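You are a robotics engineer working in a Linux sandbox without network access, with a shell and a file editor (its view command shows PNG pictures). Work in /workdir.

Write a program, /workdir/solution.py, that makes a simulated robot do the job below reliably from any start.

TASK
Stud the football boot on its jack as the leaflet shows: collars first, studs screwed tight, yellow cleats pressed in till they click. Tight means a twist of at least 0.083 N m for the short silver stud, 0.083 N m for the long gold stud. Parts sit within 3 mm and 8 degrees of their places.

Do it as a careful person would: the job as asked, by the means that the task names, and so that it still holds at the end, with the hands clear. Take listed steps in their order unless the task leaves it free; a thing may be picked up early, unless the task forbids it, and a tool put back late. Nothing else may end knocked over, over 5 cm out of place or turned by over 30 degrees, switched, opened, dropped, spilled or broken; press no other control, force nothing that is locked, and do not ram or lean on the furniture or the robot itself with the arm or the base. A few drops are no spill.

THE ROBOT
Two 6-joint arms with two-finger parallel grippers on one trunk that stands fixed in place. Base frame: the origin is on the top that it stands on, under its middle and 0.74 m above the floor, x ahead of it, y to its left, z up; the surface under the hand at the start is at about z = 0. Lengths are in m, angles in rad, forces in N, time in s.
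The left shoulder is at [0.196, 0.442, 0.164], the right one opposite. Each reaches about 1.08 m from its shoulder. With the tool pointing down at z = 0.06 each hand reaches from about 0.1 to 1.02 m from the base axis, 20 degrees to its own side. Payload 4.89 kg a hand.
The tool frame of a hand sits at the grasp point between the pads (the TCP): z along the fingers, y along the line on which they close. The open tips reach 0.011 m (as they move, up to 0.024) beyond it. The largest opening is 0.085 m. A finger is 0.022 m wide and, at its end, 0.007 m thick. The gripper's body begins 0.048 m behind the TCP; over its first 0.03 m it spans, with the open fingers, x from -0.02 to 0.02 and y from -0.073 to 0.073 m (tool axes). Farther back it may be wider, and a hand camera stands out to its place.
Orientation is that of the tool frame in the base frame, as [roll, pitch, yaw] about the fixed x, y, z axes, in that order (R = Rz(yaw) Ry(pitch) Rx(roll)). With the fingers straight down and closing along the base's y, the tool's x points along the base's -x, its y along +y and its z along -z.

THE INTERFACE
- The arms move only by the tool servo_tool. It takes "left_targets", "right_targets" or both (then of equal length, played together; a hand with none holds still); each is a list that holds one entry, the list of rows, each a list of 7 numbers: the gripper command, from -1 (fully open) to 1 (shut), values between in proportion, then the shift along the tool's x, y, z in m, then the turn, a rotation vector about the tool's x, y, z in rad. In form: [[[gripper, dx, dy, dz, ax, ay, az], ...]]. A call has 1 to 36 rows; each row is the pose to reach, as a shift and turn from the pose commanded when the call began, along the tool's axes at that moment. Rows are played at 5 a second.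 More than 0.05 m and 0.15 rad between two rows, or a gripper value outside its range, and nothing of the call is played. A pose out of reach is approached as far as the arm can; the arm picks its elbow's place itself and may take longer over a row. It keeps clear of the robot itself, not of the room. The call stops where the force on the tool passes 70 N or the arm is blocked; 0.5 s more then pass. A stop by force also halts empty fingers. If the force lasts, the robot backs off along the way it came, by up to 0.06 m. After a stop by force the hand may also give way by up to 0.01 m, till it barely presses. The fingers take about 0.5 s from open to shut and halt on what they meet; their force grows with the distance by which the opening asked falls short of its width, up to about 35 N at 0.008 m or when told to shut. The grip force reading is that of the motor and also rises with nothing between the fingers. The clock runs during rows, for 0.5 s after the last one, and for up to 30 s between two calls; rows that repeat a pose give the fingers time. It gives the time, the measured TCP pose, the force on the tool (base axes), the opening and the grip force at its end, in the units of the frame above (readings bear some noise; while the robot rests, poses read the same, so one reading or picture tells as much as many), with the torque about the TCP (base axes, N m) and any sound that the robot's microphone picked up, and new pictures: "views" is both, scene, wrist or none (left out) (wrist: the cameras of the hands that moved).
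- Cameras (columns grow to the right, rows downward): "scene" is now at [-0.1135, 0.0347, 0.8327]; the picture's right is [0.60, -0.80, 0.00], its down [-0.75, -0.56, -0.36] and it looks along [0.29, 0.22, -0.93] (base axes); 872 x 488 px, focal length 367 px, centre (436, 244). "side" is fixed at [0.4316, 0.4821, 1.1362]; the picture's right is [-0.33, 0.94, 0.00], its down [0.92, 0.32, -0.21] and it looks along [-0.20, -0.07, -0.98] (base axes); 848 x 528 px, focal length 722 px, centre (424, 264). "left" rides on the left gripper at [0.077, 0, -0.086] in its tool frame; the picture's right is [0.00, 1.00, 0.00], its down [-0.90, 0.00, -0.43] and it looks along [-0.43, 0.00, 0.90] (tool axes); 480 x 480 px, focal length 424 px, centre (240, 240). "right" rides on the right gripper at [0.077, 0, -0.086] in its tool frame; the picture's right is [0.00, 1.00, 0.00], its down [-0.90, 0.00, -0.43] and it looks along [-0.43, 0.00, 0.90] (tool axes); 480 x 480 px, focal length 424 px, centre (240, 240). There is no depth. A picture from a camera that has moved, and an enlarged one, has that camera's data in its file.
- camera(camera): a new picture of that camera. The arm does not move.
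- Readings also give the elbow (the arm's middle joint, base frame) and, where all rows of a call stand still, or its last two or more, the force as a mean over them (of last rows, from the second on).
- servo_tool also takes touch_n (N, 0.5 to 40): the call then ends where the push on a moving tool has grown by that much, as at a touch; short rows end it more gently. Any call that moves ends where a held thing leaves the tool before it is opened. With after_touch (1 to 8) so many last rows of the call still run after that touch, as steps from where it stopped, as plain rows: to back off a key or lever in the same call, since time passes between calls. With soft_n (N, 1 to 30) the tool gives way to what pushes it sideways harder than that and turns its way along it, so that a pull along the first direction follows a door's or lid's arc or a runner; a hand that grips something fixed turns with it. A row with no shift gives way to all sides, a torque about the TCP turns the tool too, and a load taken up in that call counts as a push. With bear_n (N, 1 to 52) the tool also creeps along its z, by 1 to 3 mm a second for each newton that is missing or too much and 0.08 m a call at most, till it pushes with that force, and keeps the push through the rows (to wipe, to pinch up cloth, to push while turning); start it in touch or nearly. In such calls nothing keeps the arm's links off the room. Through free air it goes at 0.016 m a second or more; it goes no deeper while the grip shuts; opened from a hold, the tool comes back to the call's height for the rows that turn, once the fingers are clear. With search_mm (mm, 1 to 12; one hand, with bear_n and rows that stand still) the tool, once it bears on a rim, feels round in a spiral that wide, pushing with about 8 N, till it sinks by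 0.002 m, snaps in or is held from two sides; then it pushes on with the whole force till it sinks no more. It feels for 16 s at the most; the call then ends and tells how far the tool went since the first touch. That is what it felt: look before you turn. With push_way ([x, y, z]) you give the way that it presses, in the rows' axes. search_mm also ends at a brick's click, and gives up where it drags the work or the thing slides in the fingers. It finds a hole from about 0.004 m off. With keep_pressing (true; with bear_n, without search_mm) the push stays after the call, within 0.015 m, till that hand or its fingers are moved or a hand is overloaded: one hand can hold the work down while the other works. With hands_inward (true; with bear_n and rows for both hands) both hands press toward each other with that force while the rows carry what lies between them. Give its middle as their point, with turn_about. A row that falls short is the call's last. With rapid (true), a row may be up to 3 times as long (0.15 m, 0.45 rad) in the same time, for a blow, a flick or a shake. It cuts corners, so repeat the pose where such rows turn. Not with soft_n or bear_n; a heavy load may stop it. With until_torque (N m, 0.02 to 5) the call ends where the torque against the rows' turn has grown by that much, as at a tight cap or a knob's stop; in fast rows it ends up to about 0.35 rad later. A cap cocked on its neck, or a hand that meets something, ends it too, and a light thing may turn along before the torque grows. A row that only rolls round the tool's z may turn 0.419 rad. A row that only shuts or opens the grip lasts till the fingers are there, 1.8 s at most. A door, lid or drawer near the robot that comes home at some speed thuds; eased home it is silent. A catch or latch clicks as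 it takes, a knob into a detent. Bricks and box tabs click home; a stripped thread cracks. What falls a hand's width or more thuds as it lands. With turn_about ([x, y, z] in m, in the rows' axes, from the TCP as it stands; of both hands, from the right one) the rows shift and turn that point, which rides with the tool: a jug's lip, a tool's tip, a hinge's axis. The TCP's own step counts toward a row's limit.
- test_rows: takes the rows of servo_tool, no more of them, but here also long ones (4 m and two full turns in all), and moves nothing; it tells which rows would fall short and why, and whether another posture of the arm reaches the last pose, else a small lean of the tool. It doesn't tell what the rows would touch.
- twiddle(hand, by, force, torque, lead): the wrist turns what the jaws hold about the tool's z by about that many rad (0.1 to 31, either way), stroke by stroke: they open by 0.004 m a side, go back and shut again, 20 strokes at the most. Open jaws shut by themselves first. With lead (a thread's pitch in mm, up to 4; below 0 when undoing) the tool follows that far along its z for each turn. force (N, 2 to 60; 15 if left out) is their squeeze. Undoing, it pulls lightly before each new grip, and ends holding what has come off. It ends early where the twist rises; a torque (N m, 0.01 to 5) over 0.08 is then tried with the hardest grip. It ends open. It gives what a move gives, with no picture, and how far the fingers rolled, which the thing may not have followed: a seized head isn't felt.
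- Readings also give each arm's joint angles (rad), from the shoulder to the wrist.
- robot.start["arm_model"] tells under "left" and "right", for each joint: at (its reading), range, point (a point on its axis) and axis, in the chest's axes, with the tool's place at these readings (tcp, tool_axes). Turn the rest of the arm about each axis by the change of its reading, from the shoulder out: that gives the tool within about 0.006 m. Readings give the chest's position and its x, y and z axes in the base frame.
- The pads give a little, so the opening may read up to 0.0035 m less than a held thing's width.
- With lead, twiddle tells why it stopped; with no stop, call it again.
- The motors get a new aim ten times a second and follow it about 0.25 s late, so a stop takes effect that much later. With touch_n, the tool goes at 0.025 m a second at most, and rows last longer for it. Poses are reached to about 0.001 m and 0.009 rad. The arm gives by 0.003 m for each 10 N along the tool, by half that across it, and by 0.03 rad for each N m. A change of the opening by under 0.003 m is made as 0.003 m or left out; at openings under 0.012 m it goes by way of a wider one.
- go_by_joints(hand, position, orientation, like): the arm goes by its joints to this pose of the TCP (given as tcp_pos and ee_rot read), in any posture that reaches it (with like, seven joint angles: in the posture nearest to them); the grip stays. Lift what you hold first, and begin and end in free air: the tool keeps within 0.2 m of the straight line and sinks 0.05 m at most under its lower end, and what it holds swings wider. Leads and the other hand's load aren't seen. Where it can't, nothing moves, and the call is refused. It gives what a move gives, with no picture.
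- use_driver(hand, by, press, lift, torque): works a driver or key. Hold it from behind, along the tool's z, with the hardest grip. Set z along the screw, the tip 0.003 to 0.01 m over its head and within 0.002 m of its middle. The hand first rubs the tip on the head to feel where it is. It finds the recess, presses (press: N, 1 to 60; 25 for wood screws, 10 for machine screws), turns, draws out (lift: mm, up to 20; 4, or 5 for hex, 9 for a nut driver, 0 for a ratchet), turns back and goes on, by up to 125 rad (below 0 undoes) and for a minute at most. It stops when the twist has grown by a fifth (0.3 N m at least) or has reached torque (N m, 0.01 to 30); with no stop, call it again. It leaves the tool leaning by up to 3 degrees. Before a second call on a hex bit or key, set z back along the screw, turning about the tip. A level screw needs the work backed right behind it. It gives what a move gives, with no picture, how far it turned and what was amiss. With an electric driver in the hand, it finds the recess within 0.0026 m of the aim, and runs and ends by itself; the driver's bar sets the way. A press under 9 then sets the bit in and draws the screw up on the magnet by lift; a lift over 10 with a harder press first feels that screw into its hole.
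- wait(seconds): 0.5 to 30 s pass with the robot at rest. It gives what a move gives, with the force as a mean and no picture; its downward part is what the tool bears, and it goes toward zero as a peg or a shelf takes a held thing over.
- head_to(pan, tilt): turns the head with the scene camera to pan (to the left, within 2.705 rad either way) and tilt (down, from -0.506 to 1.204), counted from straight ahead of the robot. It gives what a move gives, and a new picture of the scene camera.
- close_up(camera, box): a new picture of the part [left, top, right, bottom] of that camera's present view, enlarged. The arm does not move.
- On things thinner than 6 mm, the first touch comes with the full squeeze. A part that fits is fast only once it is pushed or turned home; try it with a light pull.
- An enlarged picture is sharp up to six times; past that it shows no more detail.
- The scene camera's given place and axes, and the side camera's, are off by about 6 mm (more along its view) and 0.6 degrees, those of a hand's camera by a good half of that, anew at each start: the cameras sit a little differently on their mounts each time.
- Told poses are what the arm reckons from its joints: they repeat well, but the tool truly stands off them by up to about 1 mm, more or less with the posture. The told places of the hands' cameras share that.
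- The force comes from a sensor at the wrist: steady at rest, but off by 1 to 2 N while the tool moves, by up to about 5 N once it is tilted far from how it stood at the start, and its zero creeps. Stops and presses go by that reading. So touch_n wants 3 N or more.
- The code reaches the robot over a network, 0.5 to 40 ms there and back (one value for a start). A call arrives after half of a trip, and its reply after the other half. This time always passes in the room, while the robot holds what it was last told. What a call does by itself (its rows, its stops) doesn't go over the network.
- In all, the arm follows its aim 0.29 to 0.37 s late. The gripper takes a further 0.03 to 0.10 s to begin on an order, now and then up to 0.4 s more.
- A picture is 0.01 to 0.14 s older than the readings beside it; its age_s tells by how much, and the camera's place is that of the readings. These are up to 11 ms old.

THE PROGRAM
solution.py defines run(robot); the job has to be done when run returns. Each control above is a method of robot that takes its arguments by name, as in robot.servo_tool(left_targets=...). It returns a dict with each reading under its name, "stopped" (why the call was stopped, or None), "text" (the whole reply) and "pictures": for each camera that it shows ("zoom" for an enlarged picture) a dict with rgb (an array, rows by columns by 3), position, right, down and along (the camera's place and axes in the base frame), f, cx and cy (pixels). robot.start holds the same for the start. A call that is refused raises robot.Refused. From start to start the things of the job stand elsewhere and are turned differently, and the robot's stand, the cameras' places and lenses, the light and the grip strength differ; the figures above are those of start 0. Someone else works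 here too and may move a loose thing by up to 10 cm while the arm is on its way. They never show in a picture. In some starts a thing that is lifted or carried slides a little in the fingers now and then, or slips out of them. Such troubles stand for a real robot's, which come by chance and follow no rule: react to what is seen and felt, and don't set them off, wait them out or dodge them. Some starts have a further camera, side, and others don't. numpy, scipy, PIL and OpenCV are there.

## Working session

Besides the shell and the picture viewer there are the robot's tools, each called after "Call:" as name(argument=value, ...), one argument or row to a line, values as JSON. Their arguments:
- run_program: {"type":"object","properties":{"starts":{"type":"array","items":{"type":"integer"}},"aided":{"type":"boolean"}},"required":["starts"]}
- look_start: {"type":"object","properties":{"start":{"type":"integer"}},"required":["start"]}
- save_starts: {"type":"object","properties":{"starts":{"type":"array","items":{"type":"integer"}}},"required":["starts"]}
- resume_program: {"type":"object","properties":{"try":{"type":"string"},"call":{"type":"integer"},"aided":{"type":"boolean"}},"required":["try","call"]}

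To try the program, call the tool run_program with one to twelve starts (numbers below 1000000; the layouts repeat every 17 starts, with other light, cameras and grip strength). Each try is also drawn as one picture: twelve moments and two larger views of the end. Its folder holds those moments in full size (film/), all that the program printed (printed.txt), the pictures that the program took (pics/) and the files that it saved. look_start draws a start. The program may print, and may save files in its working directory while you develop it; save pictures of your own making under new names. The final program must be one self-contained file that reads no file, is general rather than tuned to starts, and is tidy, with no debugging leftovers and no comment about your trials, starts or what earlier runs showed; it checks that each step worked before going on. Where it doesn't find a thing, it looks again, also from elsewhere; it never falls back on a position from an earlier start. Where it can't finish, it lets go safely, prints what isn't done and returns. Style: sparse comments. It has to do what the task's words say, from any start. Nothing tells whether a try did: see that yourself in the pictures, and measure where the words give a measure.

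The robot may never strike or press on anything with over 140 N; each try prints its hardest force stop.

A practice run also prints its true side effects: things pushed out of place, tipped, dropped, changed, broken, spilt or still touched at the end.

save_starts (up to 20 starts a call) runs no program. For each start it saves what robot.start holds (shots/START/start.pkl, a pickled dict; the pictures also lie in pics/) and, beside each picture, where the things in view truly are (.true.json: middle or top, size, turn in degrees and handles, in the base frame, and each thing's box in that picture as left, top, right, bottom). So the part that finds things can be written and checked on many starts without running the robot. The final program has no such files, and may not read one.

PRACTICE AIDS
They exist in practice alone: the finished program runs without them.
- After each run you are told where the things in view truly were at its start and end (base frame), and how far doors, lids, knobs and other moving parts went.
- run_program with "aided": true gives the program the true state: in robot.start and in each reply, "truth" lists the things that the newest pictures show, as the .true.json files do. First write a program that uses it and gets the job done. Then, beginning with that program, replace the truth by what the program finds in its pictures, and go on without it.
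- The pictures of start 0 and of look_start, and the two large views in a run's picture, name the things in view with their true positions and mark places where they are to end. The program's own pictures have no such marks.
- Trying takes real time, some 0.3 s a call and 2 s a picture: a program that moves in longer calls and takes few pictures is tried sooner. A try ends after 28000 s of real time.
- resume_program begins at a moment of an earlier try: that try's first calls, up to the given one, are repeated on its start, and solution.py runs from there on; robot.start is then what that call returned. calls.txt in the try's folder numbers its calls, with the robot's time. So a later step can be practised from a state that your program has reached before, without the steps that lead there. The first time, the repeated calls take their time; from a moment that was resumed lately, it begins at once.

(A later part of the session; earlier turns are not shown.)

View /workdir/my/a.png

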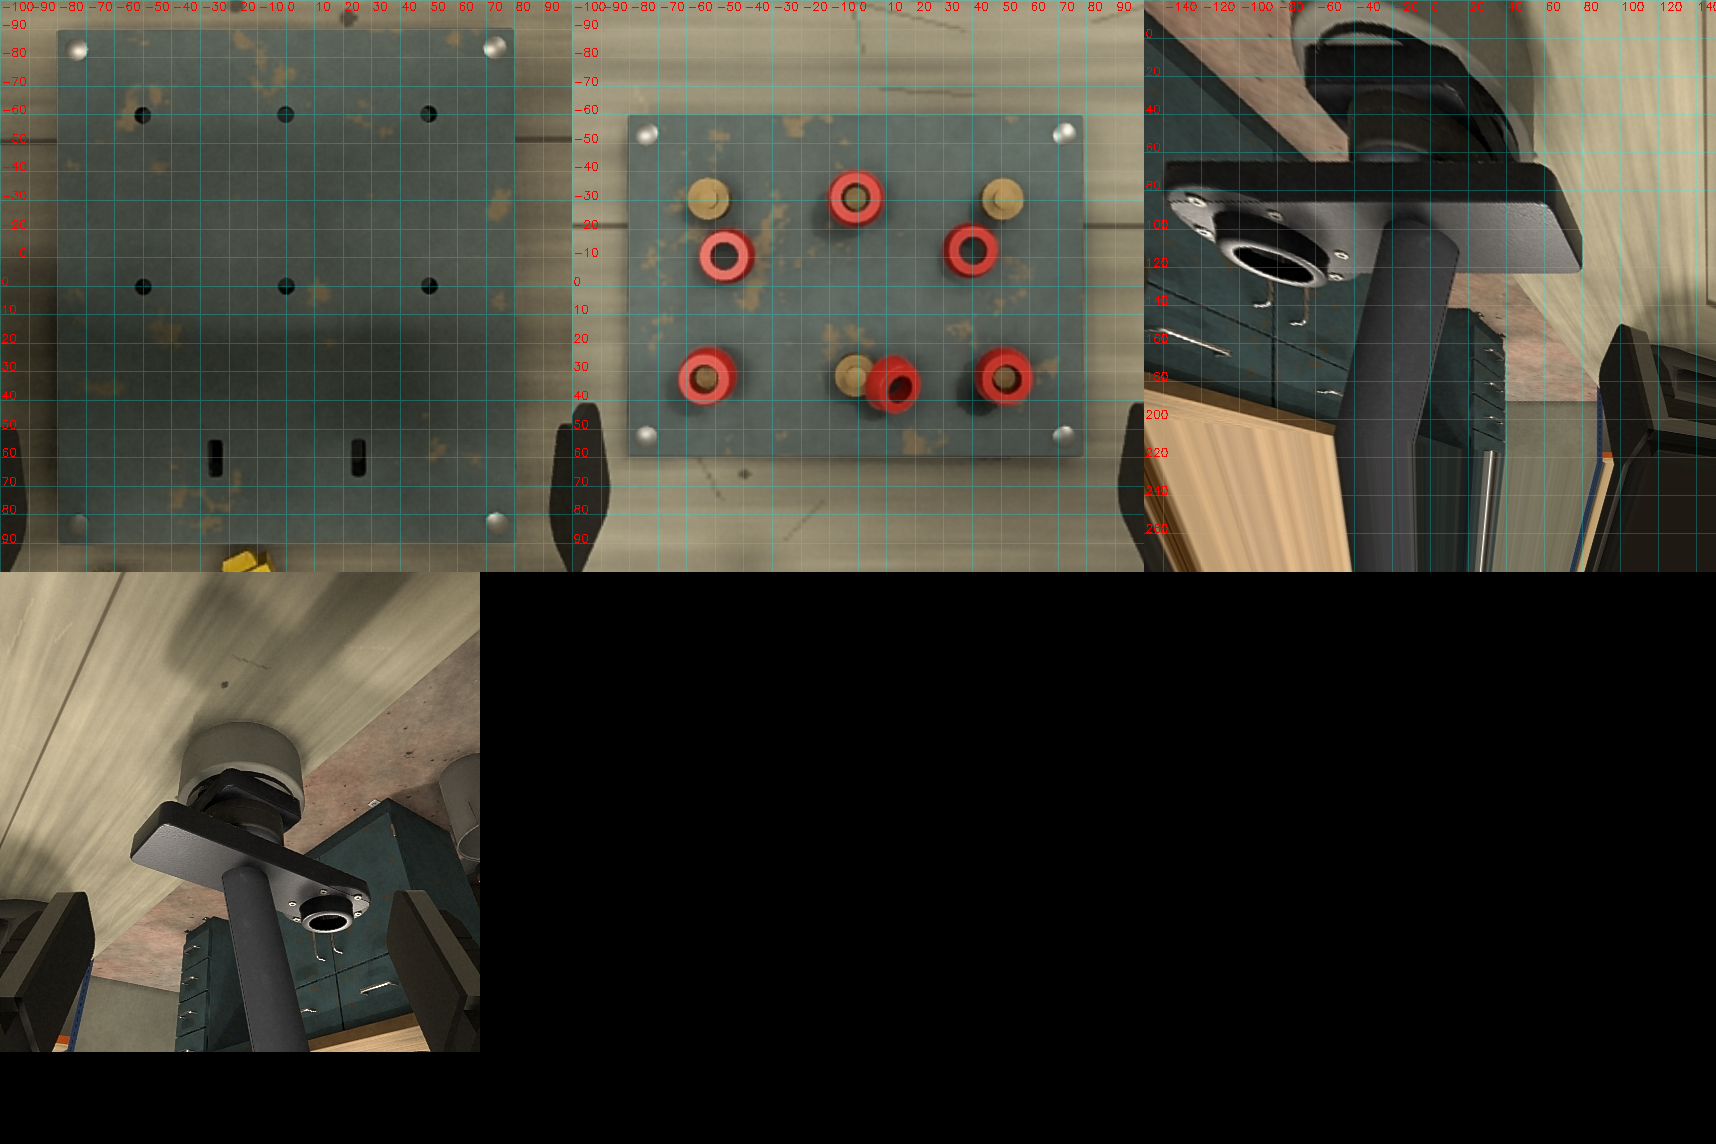

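```bash
cd /workdir && ls . lib runs | head -120 && cat mk.py && cat lib/a_geom.py
```

```text
.:
ba0.py
ba1.py
dl.py
fc.py
fc2.py
ft.py
lay.py
lib
mk.py
mont.py
ms.py
my
pics
runs
shots
solution.py
src
st.py
start0
tl.py

lib:
a_geom.py
b_view.py
c_parts.py
x_boot.py
x_hand0.py
x_mast.py
x_survey.py

runs:
002_start4
003_start4
004_start4
005_start4
006_start4
007_start4
008_start4
009_start4
010_start4
011_start12
011_start15
011_start2
011_start5
012_start13
013_start9
import sys,glob,types
def lib(*names):
    src=''.join(open(f).read() for f in sorted(glob.glob('/workdir/lib/[a-w]_*.py')) if not names or f.split('/')[-1][0] in names)
    return src
if __name__=='__main__':
    src=lib()+''.join(open('/workdir/lib/'+f).read() for f in sys.argv[1:])
    open('/workdir/solution.py','w').write(src); compile(src,'s','exec'); print(len(src.split('\n')),'lines')
"""Studs a football boot: collars, studs screwed tight, cleats pressed in."""
import itertools

import cv2
import numpy as np
from scipy import ndimage
from scipy.optimize import least_squares
from scipy.spatial import ConvexHull
from scipy.spatial.transform import Rotation

MM = 0.001
DEG = np.pi / 180
X, Y, Z = np.eye(3)
norm = np.linalg.norm


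class Trouble(Exception):
    pass


# ---------------------------------------------------------------- geometry

def turn(vector):
    return Rotation.from_rotvec(np.array(vector, float)).as_matrix()


def turn_of(R):
    return Rotation.from_matrix(R).as_rotvec()


def unit(v):
    return v / norm(v, axis=-1, keepdims=True)


def pose(p=(0, 0, 0), R=np.eye(3)):
    T = np.eye(4)
    T[:3, :3], T[:3, 3] = R, p
    return T


def inverse(T):
    return pose(-T[:3, :3].T @ T[:3, 3], T[:3, :3].T)


def apply(T, points):
    return points @ T[:3, :3].T + T[:3, 3]


def shifted(T, v):
    return pose(T[:3, 3] + v, T[:3, :3])


def between(A, B, t):
    w = turn_of(A[:3, :3].T @ B[:3, :3])
    return pose(A[:3, 3] + t * (B[:3, 3] - A[:3, 3]), A[:3, :3] @ turn(t * w))


def gap(A, B):
    """Distance and angle between two poses."""
    cosine = (np.trace(A[:3, :3].T @ B[:3, :3]) - 1) / 2
    return norm(A[:3, 3] - B[:3, 3]), np.arccos(np.clip(cosine, -1, 1))


def down(yaw=0.0, tilt=0.0):
    """Tool pointing down; a positive tilt raises the side with the camera."""
    return turn(yaw * Z) @ np.diag([-1.0, 1, -1]) @ turn(tilt * Y)


# -------------------------------------------------------------- kinematics

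SHOULDER = np.array([0.06, -0.42, 0.164])
UPPER, FORE, SIDE, WRIST, TOOL = 0.425, 0.392, 0.134, 0.1, 0.242
JOINT_LOW = np.array([-2.9, -1.6, 0.25, -1.1, 0.35, -3.0])
JOINT_HIGH = np.array([2.9, 1.9, 2.83, 4.7, 2.8, 3.0])
MIRROR = {'right': np.ones(4), 'left': np.array([1.0, -1, 1, 1])}


def mirrored(name, T):
    return T * np.outer(MIRROR[name], MIRROR[name])


def forward(name, q):
    """Tool poses and the chain of joint centres for joint angles (n, 6)."""
    a0, a1, a2, a3, a4, a5 = q.T[:, :, None]
    out = np.cos(a0) * X + np.sin(a0) * Y
    side = np.cross(Z, out)

    def along(a):
        return np.sin(a) * out + np.cos(a) * Z

    elbow = SHOULDER + UPPER * along(a1)
    first = elbow + FORE * along(a1 + a2)
    v = along(a1 + a2 - a3 + np.pi / 2)
    second = first + SIDE * side
    third = second + WRIST * v
    z = np.sin(a4) * along(a1 + a2 - a3 + np.pi) + np.cos(a4) * side
    x = -v * np.cos(a5) - np.cross(z, v) * np.sin(a5)
    T = np.tile(np.eye(4), (len(q), 1, 1))
    T[:, :3] = np.stack([x, np.cross(z, x), z, third + TOOL * z], 2)
    chain = [SHOULDER + 0.136 * side, elbow + 0.136 * side, elbow, first, second, third, third + 0.1 * z]
    return mirrored(name, T), np.stack(chain, 1) * MIRROR[name][:3]


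def joints(name, T):
    """Joint angles for tool poses (n, 4, 4), elbow up; NaN where out of reach."""
    T = mirrored(name, np.asarray(T))
    x, z = T[:, :3, 0], T[:, :3, 2]
    third = T[:, :3, 3] - TOOL * z - SHOULDER
    with np.errstate(invalid='ignore'):
        a0 = np.arctan2(third[:, 1], third[:, 0]) - np.arcsin(SIDE / norm(third[:, :2], axis=1))
        out = np.cos(a0)[:, None] * X + np.sin(a0)[:, None] * Y
        a4 = np.arccos((z * np.cross(Z, out)).sum(1))
        pitch = np.arctan2((z * out).sum(1), z[:, 2]) % (2 * np.pi) - np.pi / 2
        v = np.sin(pitch)[:, None] * out + np.cos(pitch)[:, None] * Z
        s, t = ((third - WRIST * v) * out).sum(1), (third - WRIST * v)[:, 2]
        a2 = np.arccos((s * s + t * t - UPPER ** 2 - FORE ** 2) / (2 * UPPER * FORE))
    a1 = np.arctan2(s, t) - np.arctan2(FORE * np.sin(a2), UPPER + FORE * np.cos(a2))
    a5 = np.arctan2(-(x * np.cross(z, v)).sum(1), -(x * v).sum(1))
    return np.stack([a0, a1, a2, a1 + a2 - pitch + np.pi / 2, a4, a5], 1)


def joint_room(q):
    """Distance to the nearest joint limit; negative where out of reach."""
    return np.nan_to_num(np.minimum(q - JOINT_LOW, JOINT_HIGH - q).min(1), nan=-1.0)
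```

```bash
cd /workdir && cat lib/b_view.py lib/c_parts.py
```

```text
# ---------------------------------------------------------------- pictures

class View:
    """A picture and the pose of its camera (x right, y down, z along)."""

    def __init__(self, rgb, T, f, centre):
        self.rgb, self.T, self.f, self.centre = rgb, T, f, np.array(centre, float)
        self.eye = T[:3, 3]
        self._slopes = None

    def depth(self, points):
        return (points - self.eye) @ self.T[:3, 2]

    def project(self, points):
        local = (points - self.eye) @ self.T[:3, :3]
        return self.centre + self.f * local[..., :2] / np.maximum(local[..., 2:], MM)

    def ray(self, uv):
        flat = (np.asarray(uv, float) - self.centre) / self.f
        return flat @ self.T[:3, :2].T + self.T[:3, 2]

    def on_level(self, uv, z):
        ray = self.ray(uv)
        return self.eye + ray * (z - self.eye[2]) / ray[..., 2:]

    def inside(self, uv, border=2):
        return ((uv >= border) & (uv < np.array(self.rgb.shape[1::-1]) - 1 - border)).all(-1)

    def colours(self, points):
        return sample(self.rgb, self.project(points)).astype(float)

    def around(self, point, radius, pixel):
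        """The part of the picture round a point, rescaled to so many metres a pixel there."""
        f = self.depth(point) / pixel
        k, half = f / self.f, int(radius / pixel)
        shift = half - k * self.project(point)
        rgb = cv2.GaussianBlur(self.rgb, (0, 0), 0.4 / k) if k < 0.9 else self.rgb
        rgb = cv2.warpAffine(rgb, np.c_[k * np.eye(2), shift], (2 * half, 2 * half),
                             flags=cv2.INTER_CUBIC, borderMode=cv2.BORDER_REPLICATE)
        return View(rgb, self.T, f, k * self.centre + shift)

    def slopes(self):
        """Gradients of log brightness and of two colour differences, along u and v."""
        if self._slopes is None:
            mix = np.float32([[0.3, 0.5, 0.2], [0.7, -0.7, 0], [0.3, 0.3, -0.6]])
            image = np.log(cv2.GaussianBlur(self.rgb.astype(np.float32), (0, 0), 1.0) + 20) @ mix.T
            self._slopes = [cv2.Sobel(image, -1, *d, scale=1 / 8) for d in ((1, 0), (0, 1))]
        return self._slopes


def sample(image, uv):
    uv = np.asarray(uv, np.float32)
    grid = uv.reshape(-1, uv.shape[-2] if uv.ndim > 2 else 1, 2)
    values = cv2.remap(image, grid, None, cv2.INTER_LINEAR, borderMode=cv2.BORDER_REPLICATE)
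    return values.reshape(uv.shape[:-1] + image.shape[2:])


def edge_strength(across, along, signed):
    """0 to 1: how clearly the gradients show an edge that runs the expected way."""
    a, b = (across ** 2).sum(-1), (along ** 2).sum(-1)
    size = np.sqrt(a) * (a / (a + 3 * b + 1e-9))
    if signed:
        size = size * (across[..., 0] > 0)
    return size / (size + 0.015)


# ------------------------------------------------------------------ shapes

def ring(radius, z, n=24):
    a = np.arange(n) * 2 * np.pi / n
    return np.c_[radius * np.cos(a), radius * np.sin(a), np.full(n, z)]


def oblong(length, width, z):
    return np.array([(i * length / 2, j * width / 2, z) for i, j in ((1, 1), (-1, 1), (-1, -1), (1, -1))])


def dots(a, b, step):
    n = max(1, round(norm(b - a) / step))
    return [np.r_[a + (b - a) * (i + 0.5) / n, unit(b - a)] for i in range(n)]


class Outline:
    """Lines (corners in mm) seen from above; a signed one is darker on its left."""

    def __init__(self, lines, step=0.7, signed=True, closed=True):
        rows = np.array([d for line in lines for a, b in zip(line, [*line[1:], *line[:closed]])
                         for d in dots(np.array(a, float), np.array(b, float), step)])
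        self.points, self.tangents, self.signed = rows[:, :3] * MM, rows[:, 3:], signed

    def edges(self, eye):
        return self.points, self.tangents


class Solid:
    """A union of convex pieces (corners in mm), with further rims drawn on its faces."""
    signed = False

    def __init__(self, pieces, rims=(), step=0.7):
        hulls = [ConvexHull(np.vstack(piece)) for piece in pieces]
        self.planes = [np.unique(h.equations.round(5), axis=0) * [1, 1, 1, MM] for h in hulls]
        self.corners = np.vstack([h.points[h.vertices] for h in hulls]) * MM
        rows = []
        for hull in hulls:
            for i, j in zip(np.repeat(range(hull.nsimplex), 3), hull.neighbors.ravel()):
                n, m = hull.equations[[i, j], :3]
                if i < j and n @ m < 0.9999:
                    a, b = hull.points[np.intersect1d(*hull.simplices[[i, j]])]
                    rows += [np.r_[d, n, m, n @ m < 0.92] for d in dots(a, b, step)]
        for rim, n in rims:
            rows += [np.r_[d, n, n, 1] for a, b in zip(rim, np.roll(rim, 1, 0)) for d in dots(a, b, step)]
        rows = np.array(rows)
        self.points, self.tangents = rows[:, :3] * MM, rows[:, 3:6]
        self.normals, self.sharp = rows[:, 6:12].reshape(-1, 2, 3), rows[:, 12] > 0

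    def hides(self, points, eye):
        hidden = np.zeros(len(points), bool)
        for planes in self.planes:
            start = points @ planes[:, :3].T + planes[:, 3] + 0.05 * MM
            rate = (eye - points) @ planes[:, :3].T + 1e-12
            t = -start / rate
            hidden |= np.where(rate < 0, t, 0).max(1).clip(0) < np.where(rate > 0, t, 1).min(1)
        return hidden

    def edges(self, eye):
        facing = (np.einsum('nkc,nc->nk', self.normals, eye - self.points) > 0).sum(1)
        chosen = np.flatnonzero((facing == 1) | (facing == 2) & self.sharp)
        chosen = chosen[~self.hides(self.points[chosen], eye)]
        return self.points[chosen], self.tangents[chosen]


def drawn(shape, T, view, cover=None):
    """The shape's visible edge points: in space, in the picture, their normals there and weights."""
    points, tangents = shape.edges(apply(inverse(T), view.eye))
    points, tangents = apply(T, points), tangents @ T[:3, :3].T
    uv = view.project(points)
    run = view.project(points + MM * tangents) - uv
    seen = view.inside(uv)
    if cover is not None:
        seen &= ~cover(points, view.eye)
    normal = unit(run[seen] + 1e-9) @ np.array([[0, 1], [-1, 0]])
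    return points[seen], uv[seen], normal, norm(run[seen], axis=1) * view.depth(points[seen]) / view.f / MM


def profile(view, uv, normal, offsets, signed):
    spots = uv[:, None] + offsets[:, None] * normal[:, None]
    du, dv = (sample(s, spots) for s in view.slopes())
    nu, nv = normal.T[:, :, None, None]
    return edge_strength(du * nu + dv * nv, dv * nu - du * nv, signed)


def match(shape, T, view, cover=None):
    """0 to 1: how much of the shape's outline the picture shows at this pose."""
    _, uv, normal, weight = drawn(shape, T, view, cover)
    if len(uv) < 8:
        return 0.0
    return np.average(profile(view, uv, normal, np.array([-0.5, 0.5]), shape.signed).max(1), weights=weight)


def refine(sights, T, spread, axes=np.eye(3), reaches=(4, 3, 2, 2), cover=None):
    """Moves a pose till the edges of each (shape, view) lie on those in the picture.

    spread: how far the pose may be off, along and about the given axes."""
    spread, moved = np.maximum(spread, 1e-9), np.zeros(6)
    for reach in reaches:
        offsets, rows = np.arange(-reach, reach + 0.1, 0.5), []
        for shape, view in sights:
            points, uv, normal, weight = drawn(shape, T, view, cover)
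            if len(uv) < 4:
                continue
            strength = profile(view, uv, normal, offsets, shape.signed)
            k = (strength * (1 - 0.25 * (offsets / reach) ** 2))[:, 1:-1].argmax(1) + 1
            raw = strength / (1 - strength)
            low, peak, high = (raw[np.arange(len(k)), k + d] for d in (-1, 0, 1))
            found = offsets[k] + np.clip(0.25 * (high - low) / np.maximum(2 * peak - low - high, 1e-6), -0.5, 0.5)
            pull = np.c_[normal, -(normal * (uv - view.centre)).sum(1) / view.f] @ view.T[:3, :3].T @ axes
            pull *= view.f / view.depth(points)[:, None]
            rows.append(np.c_[pull, np.cross((points - T[:3, 3]) @ axes, pull), found,
                              weight * (peak / (1 + peak)) ** 2])
        if not rows:
            break
        rows = np.vstack(rows)
        J, found, step = rows[:, :6] * spread, rows[:, 6], np.zeros(6)
        for _ in range(4):
            weight = rows[:, 7] / (1 + ((found - J @ step) / (0.3 * reach)) ** 2)
            step = np.linalg.solve(J.T * weight @ J + np.eye(6), J.T * weight @ found - moved)
        moved += step
        step = step * spread
        T = pose(T[:3, 3] + axes @ step[:3], turn(axes @ step[3:]) @ T[:3, :3])
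    return T


def search(shape, poses, view, reach, keep=3, cover=None):
    """Tries each pose at all shifts of up to reach pixels; gives the best as (score, pose, pixel shift)."""
    du, dv = view.slopes()
    ways = 24 if shape.signed else 12
    maps = []
    for a in np.arange(ways) * np.pi / 12:
        c, s = np.float32([np.cos(a), np.sin(a)])
        strength = edge_strength(du * c + dv * s, dv * c - du * s, shape.signed)
        maps.append(np.pad(cv2.GaussianBlur(strength, (0, 0), 0.8), reach))
    windows = np.lib.stride_tricks.sliding_window_view(np.array(maps), (2 * reach + 1,) * 2, (1, 2))
    results = []
    for T in poses:
        _, uv, normal, weight = drawn(shape, T, view, cover)
        if len(uv) < 8:
            continue
        way = np.rint(np.arctan2(normal[:, 1], normal[:, 0]) * 12 / np.pi).astype(int) % ways
        u, v = np.rint(uv).astype(int).T
        score = np.tensordot(np.float32(weight / weight.sum()), windows[way, v, u], 1)
        best = np.unravel_index(score.argmax(), score.shape)
        results.append((float(score[best]), T, np.array(best[::-1]) - reach))
    return sorted(results, key=lambda r: -r[0])[:keep]


def slid(T, view, shift):
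    """The pose moved on its level so that it shifts by so many pixels in the picture."""
    return pose(view.on_level(view.project(T[:3, 3]) + shift, T[2, 3]), T[:3, :3])


# ------------------------------------------------------------------- parts
# Each part's frame has z up as it sits on the boot, and its origin on the face it sits on.

def stud_shape(length):
    return Solid([[ring(7.5, 0, 6), ring(7.5, length, 6)],
                  [ring(6.2, length), ring(5.3, length + 2.4), ring(2, length + 3)],
                  [ring(2.35, 0, 16), ring(2.35, -9.3, 16), ring(1.3, -10.6, 16)]])


CLEAT_SHAPE = Solid([[oblong(20, 8, 0), oblong(19.3, 7.6, 8), oblong(14, 3, 12)],
                     [oblong(12, 4, 0), oblong(12, 4, -4), oblong(9.5, 2, -6)]])
COLLAR_SHAPE = Solid([[ring(9.8, 0), ring(8.15, 7)]], rims=[(ring(5, 7), Z), (ring(5, 0), -Z)])
```

```bash
cd /workdir && cat lib/x_hand0.py dl.py lay.py fc2.py st.py
```

```text
import pickle, time
np.set_printoptions(precision=4, suppress=True, linewidth=200)
MOUNT = np.array([0.077, 0, -0.086])
class H:
    def __init__(s, robot, name, log):
        s.robot, s.name, s.log = robot, name, log
        s.r = robot.start; s.cmd = s.at(); s.g = -1.0
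    def at(s):
        return pose(s.r[s.name+'_tcp_pos'], Rotation.from_euler('xyz', s.r[s.name+'_ee_rot']).as_matrix())
    def play(s, poses, **k):
        while len(poses):
            rows = []
            for T in poses[:36]:
                D = inverse(s.cmd) @ T; w = turn_of(D[:3, :3])
                if norm(w) > 2.8: break
                rows.append([float(x) for x in (s.g, *D[:3, 3], *w)])
            last = len(rows) == len(poses)
            s.r = s.robot.servo_tool(**{s.name+'_targets': [rows]}, **(k if last else {}))
            s.cmd = poses[len(rows)-1]; poses = poses[len(rows):]
            if s.r['stopped']:
                print('STOP', s.r['stopped']); s.cmd = s.at(); break
        d, a = gap(s.cmd, s.at())
        if d > 0.002 or a > 0.015: print('off', d, a, s.cmd[:3, 3], s.r['text'][-300:]); s.cmd = s.at()
    def line(s, T, step=0.04, hold=1, **k):
        d, a = gap(s.cmd, T); n = max(1, int(np.ceil(max(d/step, a/0.13))))
        s.play([between(s.cmd, T, (i+1)/n) for i in range(n)] + [T]*hold, **k)
    def swing(s, T, **k):
        q = joints(s.name, [s.cmd, T])
        if np.isnan(q).any(): print('unreachable', T[:3, 3]); return False
        for n in range(1, 200):
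            P = forward(s.name, np.linspace(q[0], q[1], n+1))[0]
            if all(d < 0.047 and a < 0.14 for d, a in map(gap, P, P[1:])): break
        s.play(list(P[1:]) + [T], **k); return True
    def grip(s, w):
        s.g = float(np.clip(1-2*w/0.085, -1, 1)); s.play([s.cmd])
    def shot(s, tag, box=None):
        r = s.robot.camera(camera=s.name) if box is None else s.robot.close_up(camera=s.name, box=[float(b) for b in box])
        c = dict(list(r['pictures'].values())[0]); c['rgb'] = cv2.imencode('.png', np.ascontiguousarray(c['rgb']))[1]
        s.log.append(dict(tag=tag, hand=s.name, pic=c, tool=s.at(), truth=r.get('truth'), width=s.r[s.name+'_gripper_width'], box=box))
    def cam(s, c, R):
        return s.swing(pose(np.array(c) - R @ MOUNT, R))
    def aim(s, P, R, dist):
        return s.cam(np.array(P) - dist * R @ np.array([-0.43, 0, 0.903]), R)
PARK = {'left': pose((0.3, 0.72, 0.45), down(0.5)), 'right': pose((0.3, -0.72, 0.45), down(-0.5))}
def station(truth):
    c=np.array([x['centre'] for x in truth if 'collar' in x['name']])
    best=None
    for cx in (.265,.315,.365):
        for cy in np.arange(.19,.6,.05):
            pegs=np.array([[cx+a,cy+b] for a in (-.03,.03) for b in (-.05,0,.05)])
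            e=np.minimum(np.linalg.norm(c[:,None,:2]-pegs,axis=2).min(1),0.035).sum()
            if best is None or e<best[0]: best=(e,cx,cy)
    return best[1:]
import pickle,cv2,numpy as np,glob
np.set_printoptions(precision=4,suppress=True,linewidth=200)
def data(f):
    d=pickle.load(open(f if f.endswith('pkl') else glob.glob(f'/workdir/runs/{f}')[-1]+'/log.pkl','rb'))
    for e in d['log']:
        if 'pic' in e and e['pic']['rgb'].ndim<3: e['pic']['rgb']=cv2.imdecode(e['pic']['rgb'],1)
    return d
def sheet(ims,out,cols,scale=1.0):
    h=max(i.shape[0] for i in ims);w=max(i.shape[1] for i in ims);g=[]
    for i in ims:
        c=np.zeros((h,w,3),np.uint8);c[:i.shape[0],:i.shape[1]]=i[:,:,::-1] if i.ndim==3 else i[:,:,None]
        g.append(cv2.resize(c,None,fx=scale,fy=scale,interpolation=cv2.INTER_AREA))
    while len(g)%cols: g.append(np.zeros_like(g[0]))
    cv2.imwrite('/workdir/my/'+out,np.vstack([np.hstack(g[k:k+cols]) for k in range(0,len(g),cols)]))
import mk
open('/workdir/my/cur.py','w').write(mk.lib())
import sys; sys.path.insert(0,'/workdir/my')
from cur import *
NOM=pose((0.077,0,-0.086),np.array([[0,1,0],[-np.cos(.4445),0,-np.sin(.4445)],[-np.sin(.4445),0,np.cos(.4445)]]).T)
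def view(e,mount=NOM,local=False):
    c=e['pic']; return View(c['rgb'],mount if local else e['tool']@mount,c['f'],(c['cx']-.5,c['cy']-.5))
def draw(v,items,k=1):
    im=cv2.resize(v.rgb,None,fx=k,fy=k,interpolation=cv2.INTER_CUBIC).copy()
    for it in items:
        sh,T=it[:2]
        for p in drawn(sh,T,v,it[3] if len(it)>3 else None)[1]: cv2.circle(im,tuple(np.rint((p+.5)*k-.5).astype(int).tolist()),0 if k<2 else 1,it[2] if len(it)>2 else (0,255,0),-1)
    return im
import pickle,json,glob,numpy as np
def truth(s):
    T={}
    for f in glob.glob(f'/workdir/shots/{s}/pics/*.true.json'):
        j=json.load(open(f)); j=j if isinstance(j,list) else j.get('things',j)
        for x in j: T[(x['name'],tuple(x['centre']))]=x
    return list(T.values())
def station(s):
    c=np.array([x['centre'] for x in truth(s) if 'collar' in x['name']])
    best=None
    for cx in (.265,.315,.365):
        for cy in np.arange(.19,.6,.05):
            pegs=np.array([[cx+a,cy+b] for a in (-.03,.03) for b in (-.05,0,.05)])
            e=np.minimum(np.linalg.norm(c[:,None,:2]-pegs,axis=2).min(1),0.035).sum()
            if best is None or e<best[0]: best=(e,cx,cy)
    return best[1:],len(c)
from dl import *
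M=pickle.load(open('my/ba.pkl','rb'))
def strips(inner,root,far=None):
    right=np.array([(11,inner+5.08,root+28),(11,inner+5.08,root),(11,inner,root),(11,inner,root+34)])
    L=[right,right[::-1]*[1,-1,1]]
    return Outline(L,step=.3,closed=False)
def calib(d,h,io=44.3,ro=-26.3,ish=.77,rs=-13.3,useshut=True):
    OPEN,SHUT=strips(io,ro),strips(ish,rs)
    E=[e for e in d['log'] if e['tag']=='finger' and e['hand']==h]
    v=view([e for e in d['log'] if e['tag']=='holder' and e['hand']==h][0],NOM,True)
    sc,T,sh=search(OPEN,[pose(v.T[:3,2]*k*MM) for k in range(-14,15,2)],v,45)[0]
    T=shifted(T,v.T[:3,:2]@sh*v.depth(apply(T,OPEN.points.mean(0)))/v.f)
    sp=[.005]*3+[.01]*3
    T=refine([(OPEN,v)],T,sp,reaches=(6,4,3,2))
    S=[(OPEN,view(e,NOM,True)) for e in E[:2]]+[(SHUT,view(E[2],NOM,True))]*useshut
    T=refine(S,T,sp,reaches=(6,4,3))
    T=max((T@pose(z*MM*Z) for z in np.arange(-12,12,.3)),key=lambda t:sum(match(a,t,b) for a,b in S))
    T=refine(S,T,sp,reaches=(4,3,2,2))
    return inverse(T)@NOM,sc,[match(a,T,b) for a,b in S]
if __name__=='__main__':
  for us in (True,False):
   out=[]
   for s in (2,5,12,15):
    d=data(f'011_start{s}')
    for h in ('right','left'):
        m,sc,q=calib(d,h,useshut=us); D=m@inverse(M[s,h]); out.append(np.r_[(apply(D,np.array([0,0,.02]))-[0,0,.02])/MM,turn_of(D[:3,:3])/DEG])
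        print(s,h[0],'%.2f'%sc,np.round(q,2),out[-1].round(2),(turn_of((inverse(NOM)@m)[:3,:3])/DEG).round(2))
   print(np.mean(out,0).round(2),np.std(out,0).round(2))
from dl import *
import fc2,time
def detail(view):
    grey=np.log(view.rgb.astype(np.float32).mean(2)+20)
    return cv2.GaussianBlur(grey,(0,0),0.8)-cv2.GaussianBlur(grey,(0,0),2.5)
def relief(ref, others):
    mine=detail(ref); theirs=[detail(o) for o in others]
    corners=np.float32([[0,0],[479,0],[0,479],[479,479]])
    levels=ref.eye[2]-1/np.linspace(1/(ref.eye[2]+.03),1/(ref.eye[2]-.32),80)
    box=lambda a: cv2.GaussianBlur(a,(0,0),2.0)
    cost=np.zeros((len(levels),480,480),np.float32); e0=box(mine*mine)
    for k,z in enumerate(levels):
        for o,g in zip(others,theirs):
            H=cv2.getPerspectiveTransform(corners,np.float32(o.project(ref.on_level(corners,z))))
            w=cv2.warpPerspective(g,H,(480,480),flags=cv2.INTER_LINEAR|cv2.WARP_INVERSE_MAP)
            cost[k]+=box((mine-w)**2)/(e0+box(w*w)+1e-5)/len(others)
    k=cost[1:-1].argmin(0)+1; v,u=np.indices(k.shape)
    low,best,high=(cost[k+d,v,u] for d in (-1,0,1))
    rival=np.where(abs(np.arange(len(levels))[:,None,None]-k)>3,cost,9).min(0)
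    good=(best<.15)&(rival>2*best+.08)&(abs(mine)>.025)
    z=np.interp(k+np.clip(.5*(low-high)/np.maximum(low+high-2*best,1e-6),-.5,.5),np.arange(len(levels)),levels)
    return ref.on_level(np.c_[u[good],v[good]],z[good][:,None])
def hmap(P):
    im=np.zeros((450,750),np.float32)-1
    ij=np.rint(np.c_[(0.85-P[:,0])/.002,(0.75-P[:,1])/.002]).astype(int); ok=(ij>=0).all(1)&(ij<im.shape).all(1)
    np.maximum.at(im,tuple(ij[ok].T),P[ok,2])
    c=cv2.applyColorMap(np.clip(np.sqrt(im.clip(0)/.3)*255,0,255).astype(np.uint8),cv2.COLORMAP_TURBO)[:,:,::-1].copy(); c[im<-.5]=255; c[(im>-.5)&(im<.006)]=190
    return c
if __name__=='__main__':
    ims=[]
    for s in (2,5,12,15):
        d=data(f'011_start{s}'); P=[]
        for h in ('right','left'):
            m=fc2.calib(d,h)[0]; V=[view(e,m) for e in d['log'] if e['tag']=='stereo' and e['hand']==h]; t=time.time()
            P+=[relief(V[i],V[i+1:i+3]) for i in (0,3)]
        print(time.time()-t,[len(p) for p in P]); ims.append(hmap(np.vstack(P)))
    sheet(ims,'a.png',2)
```

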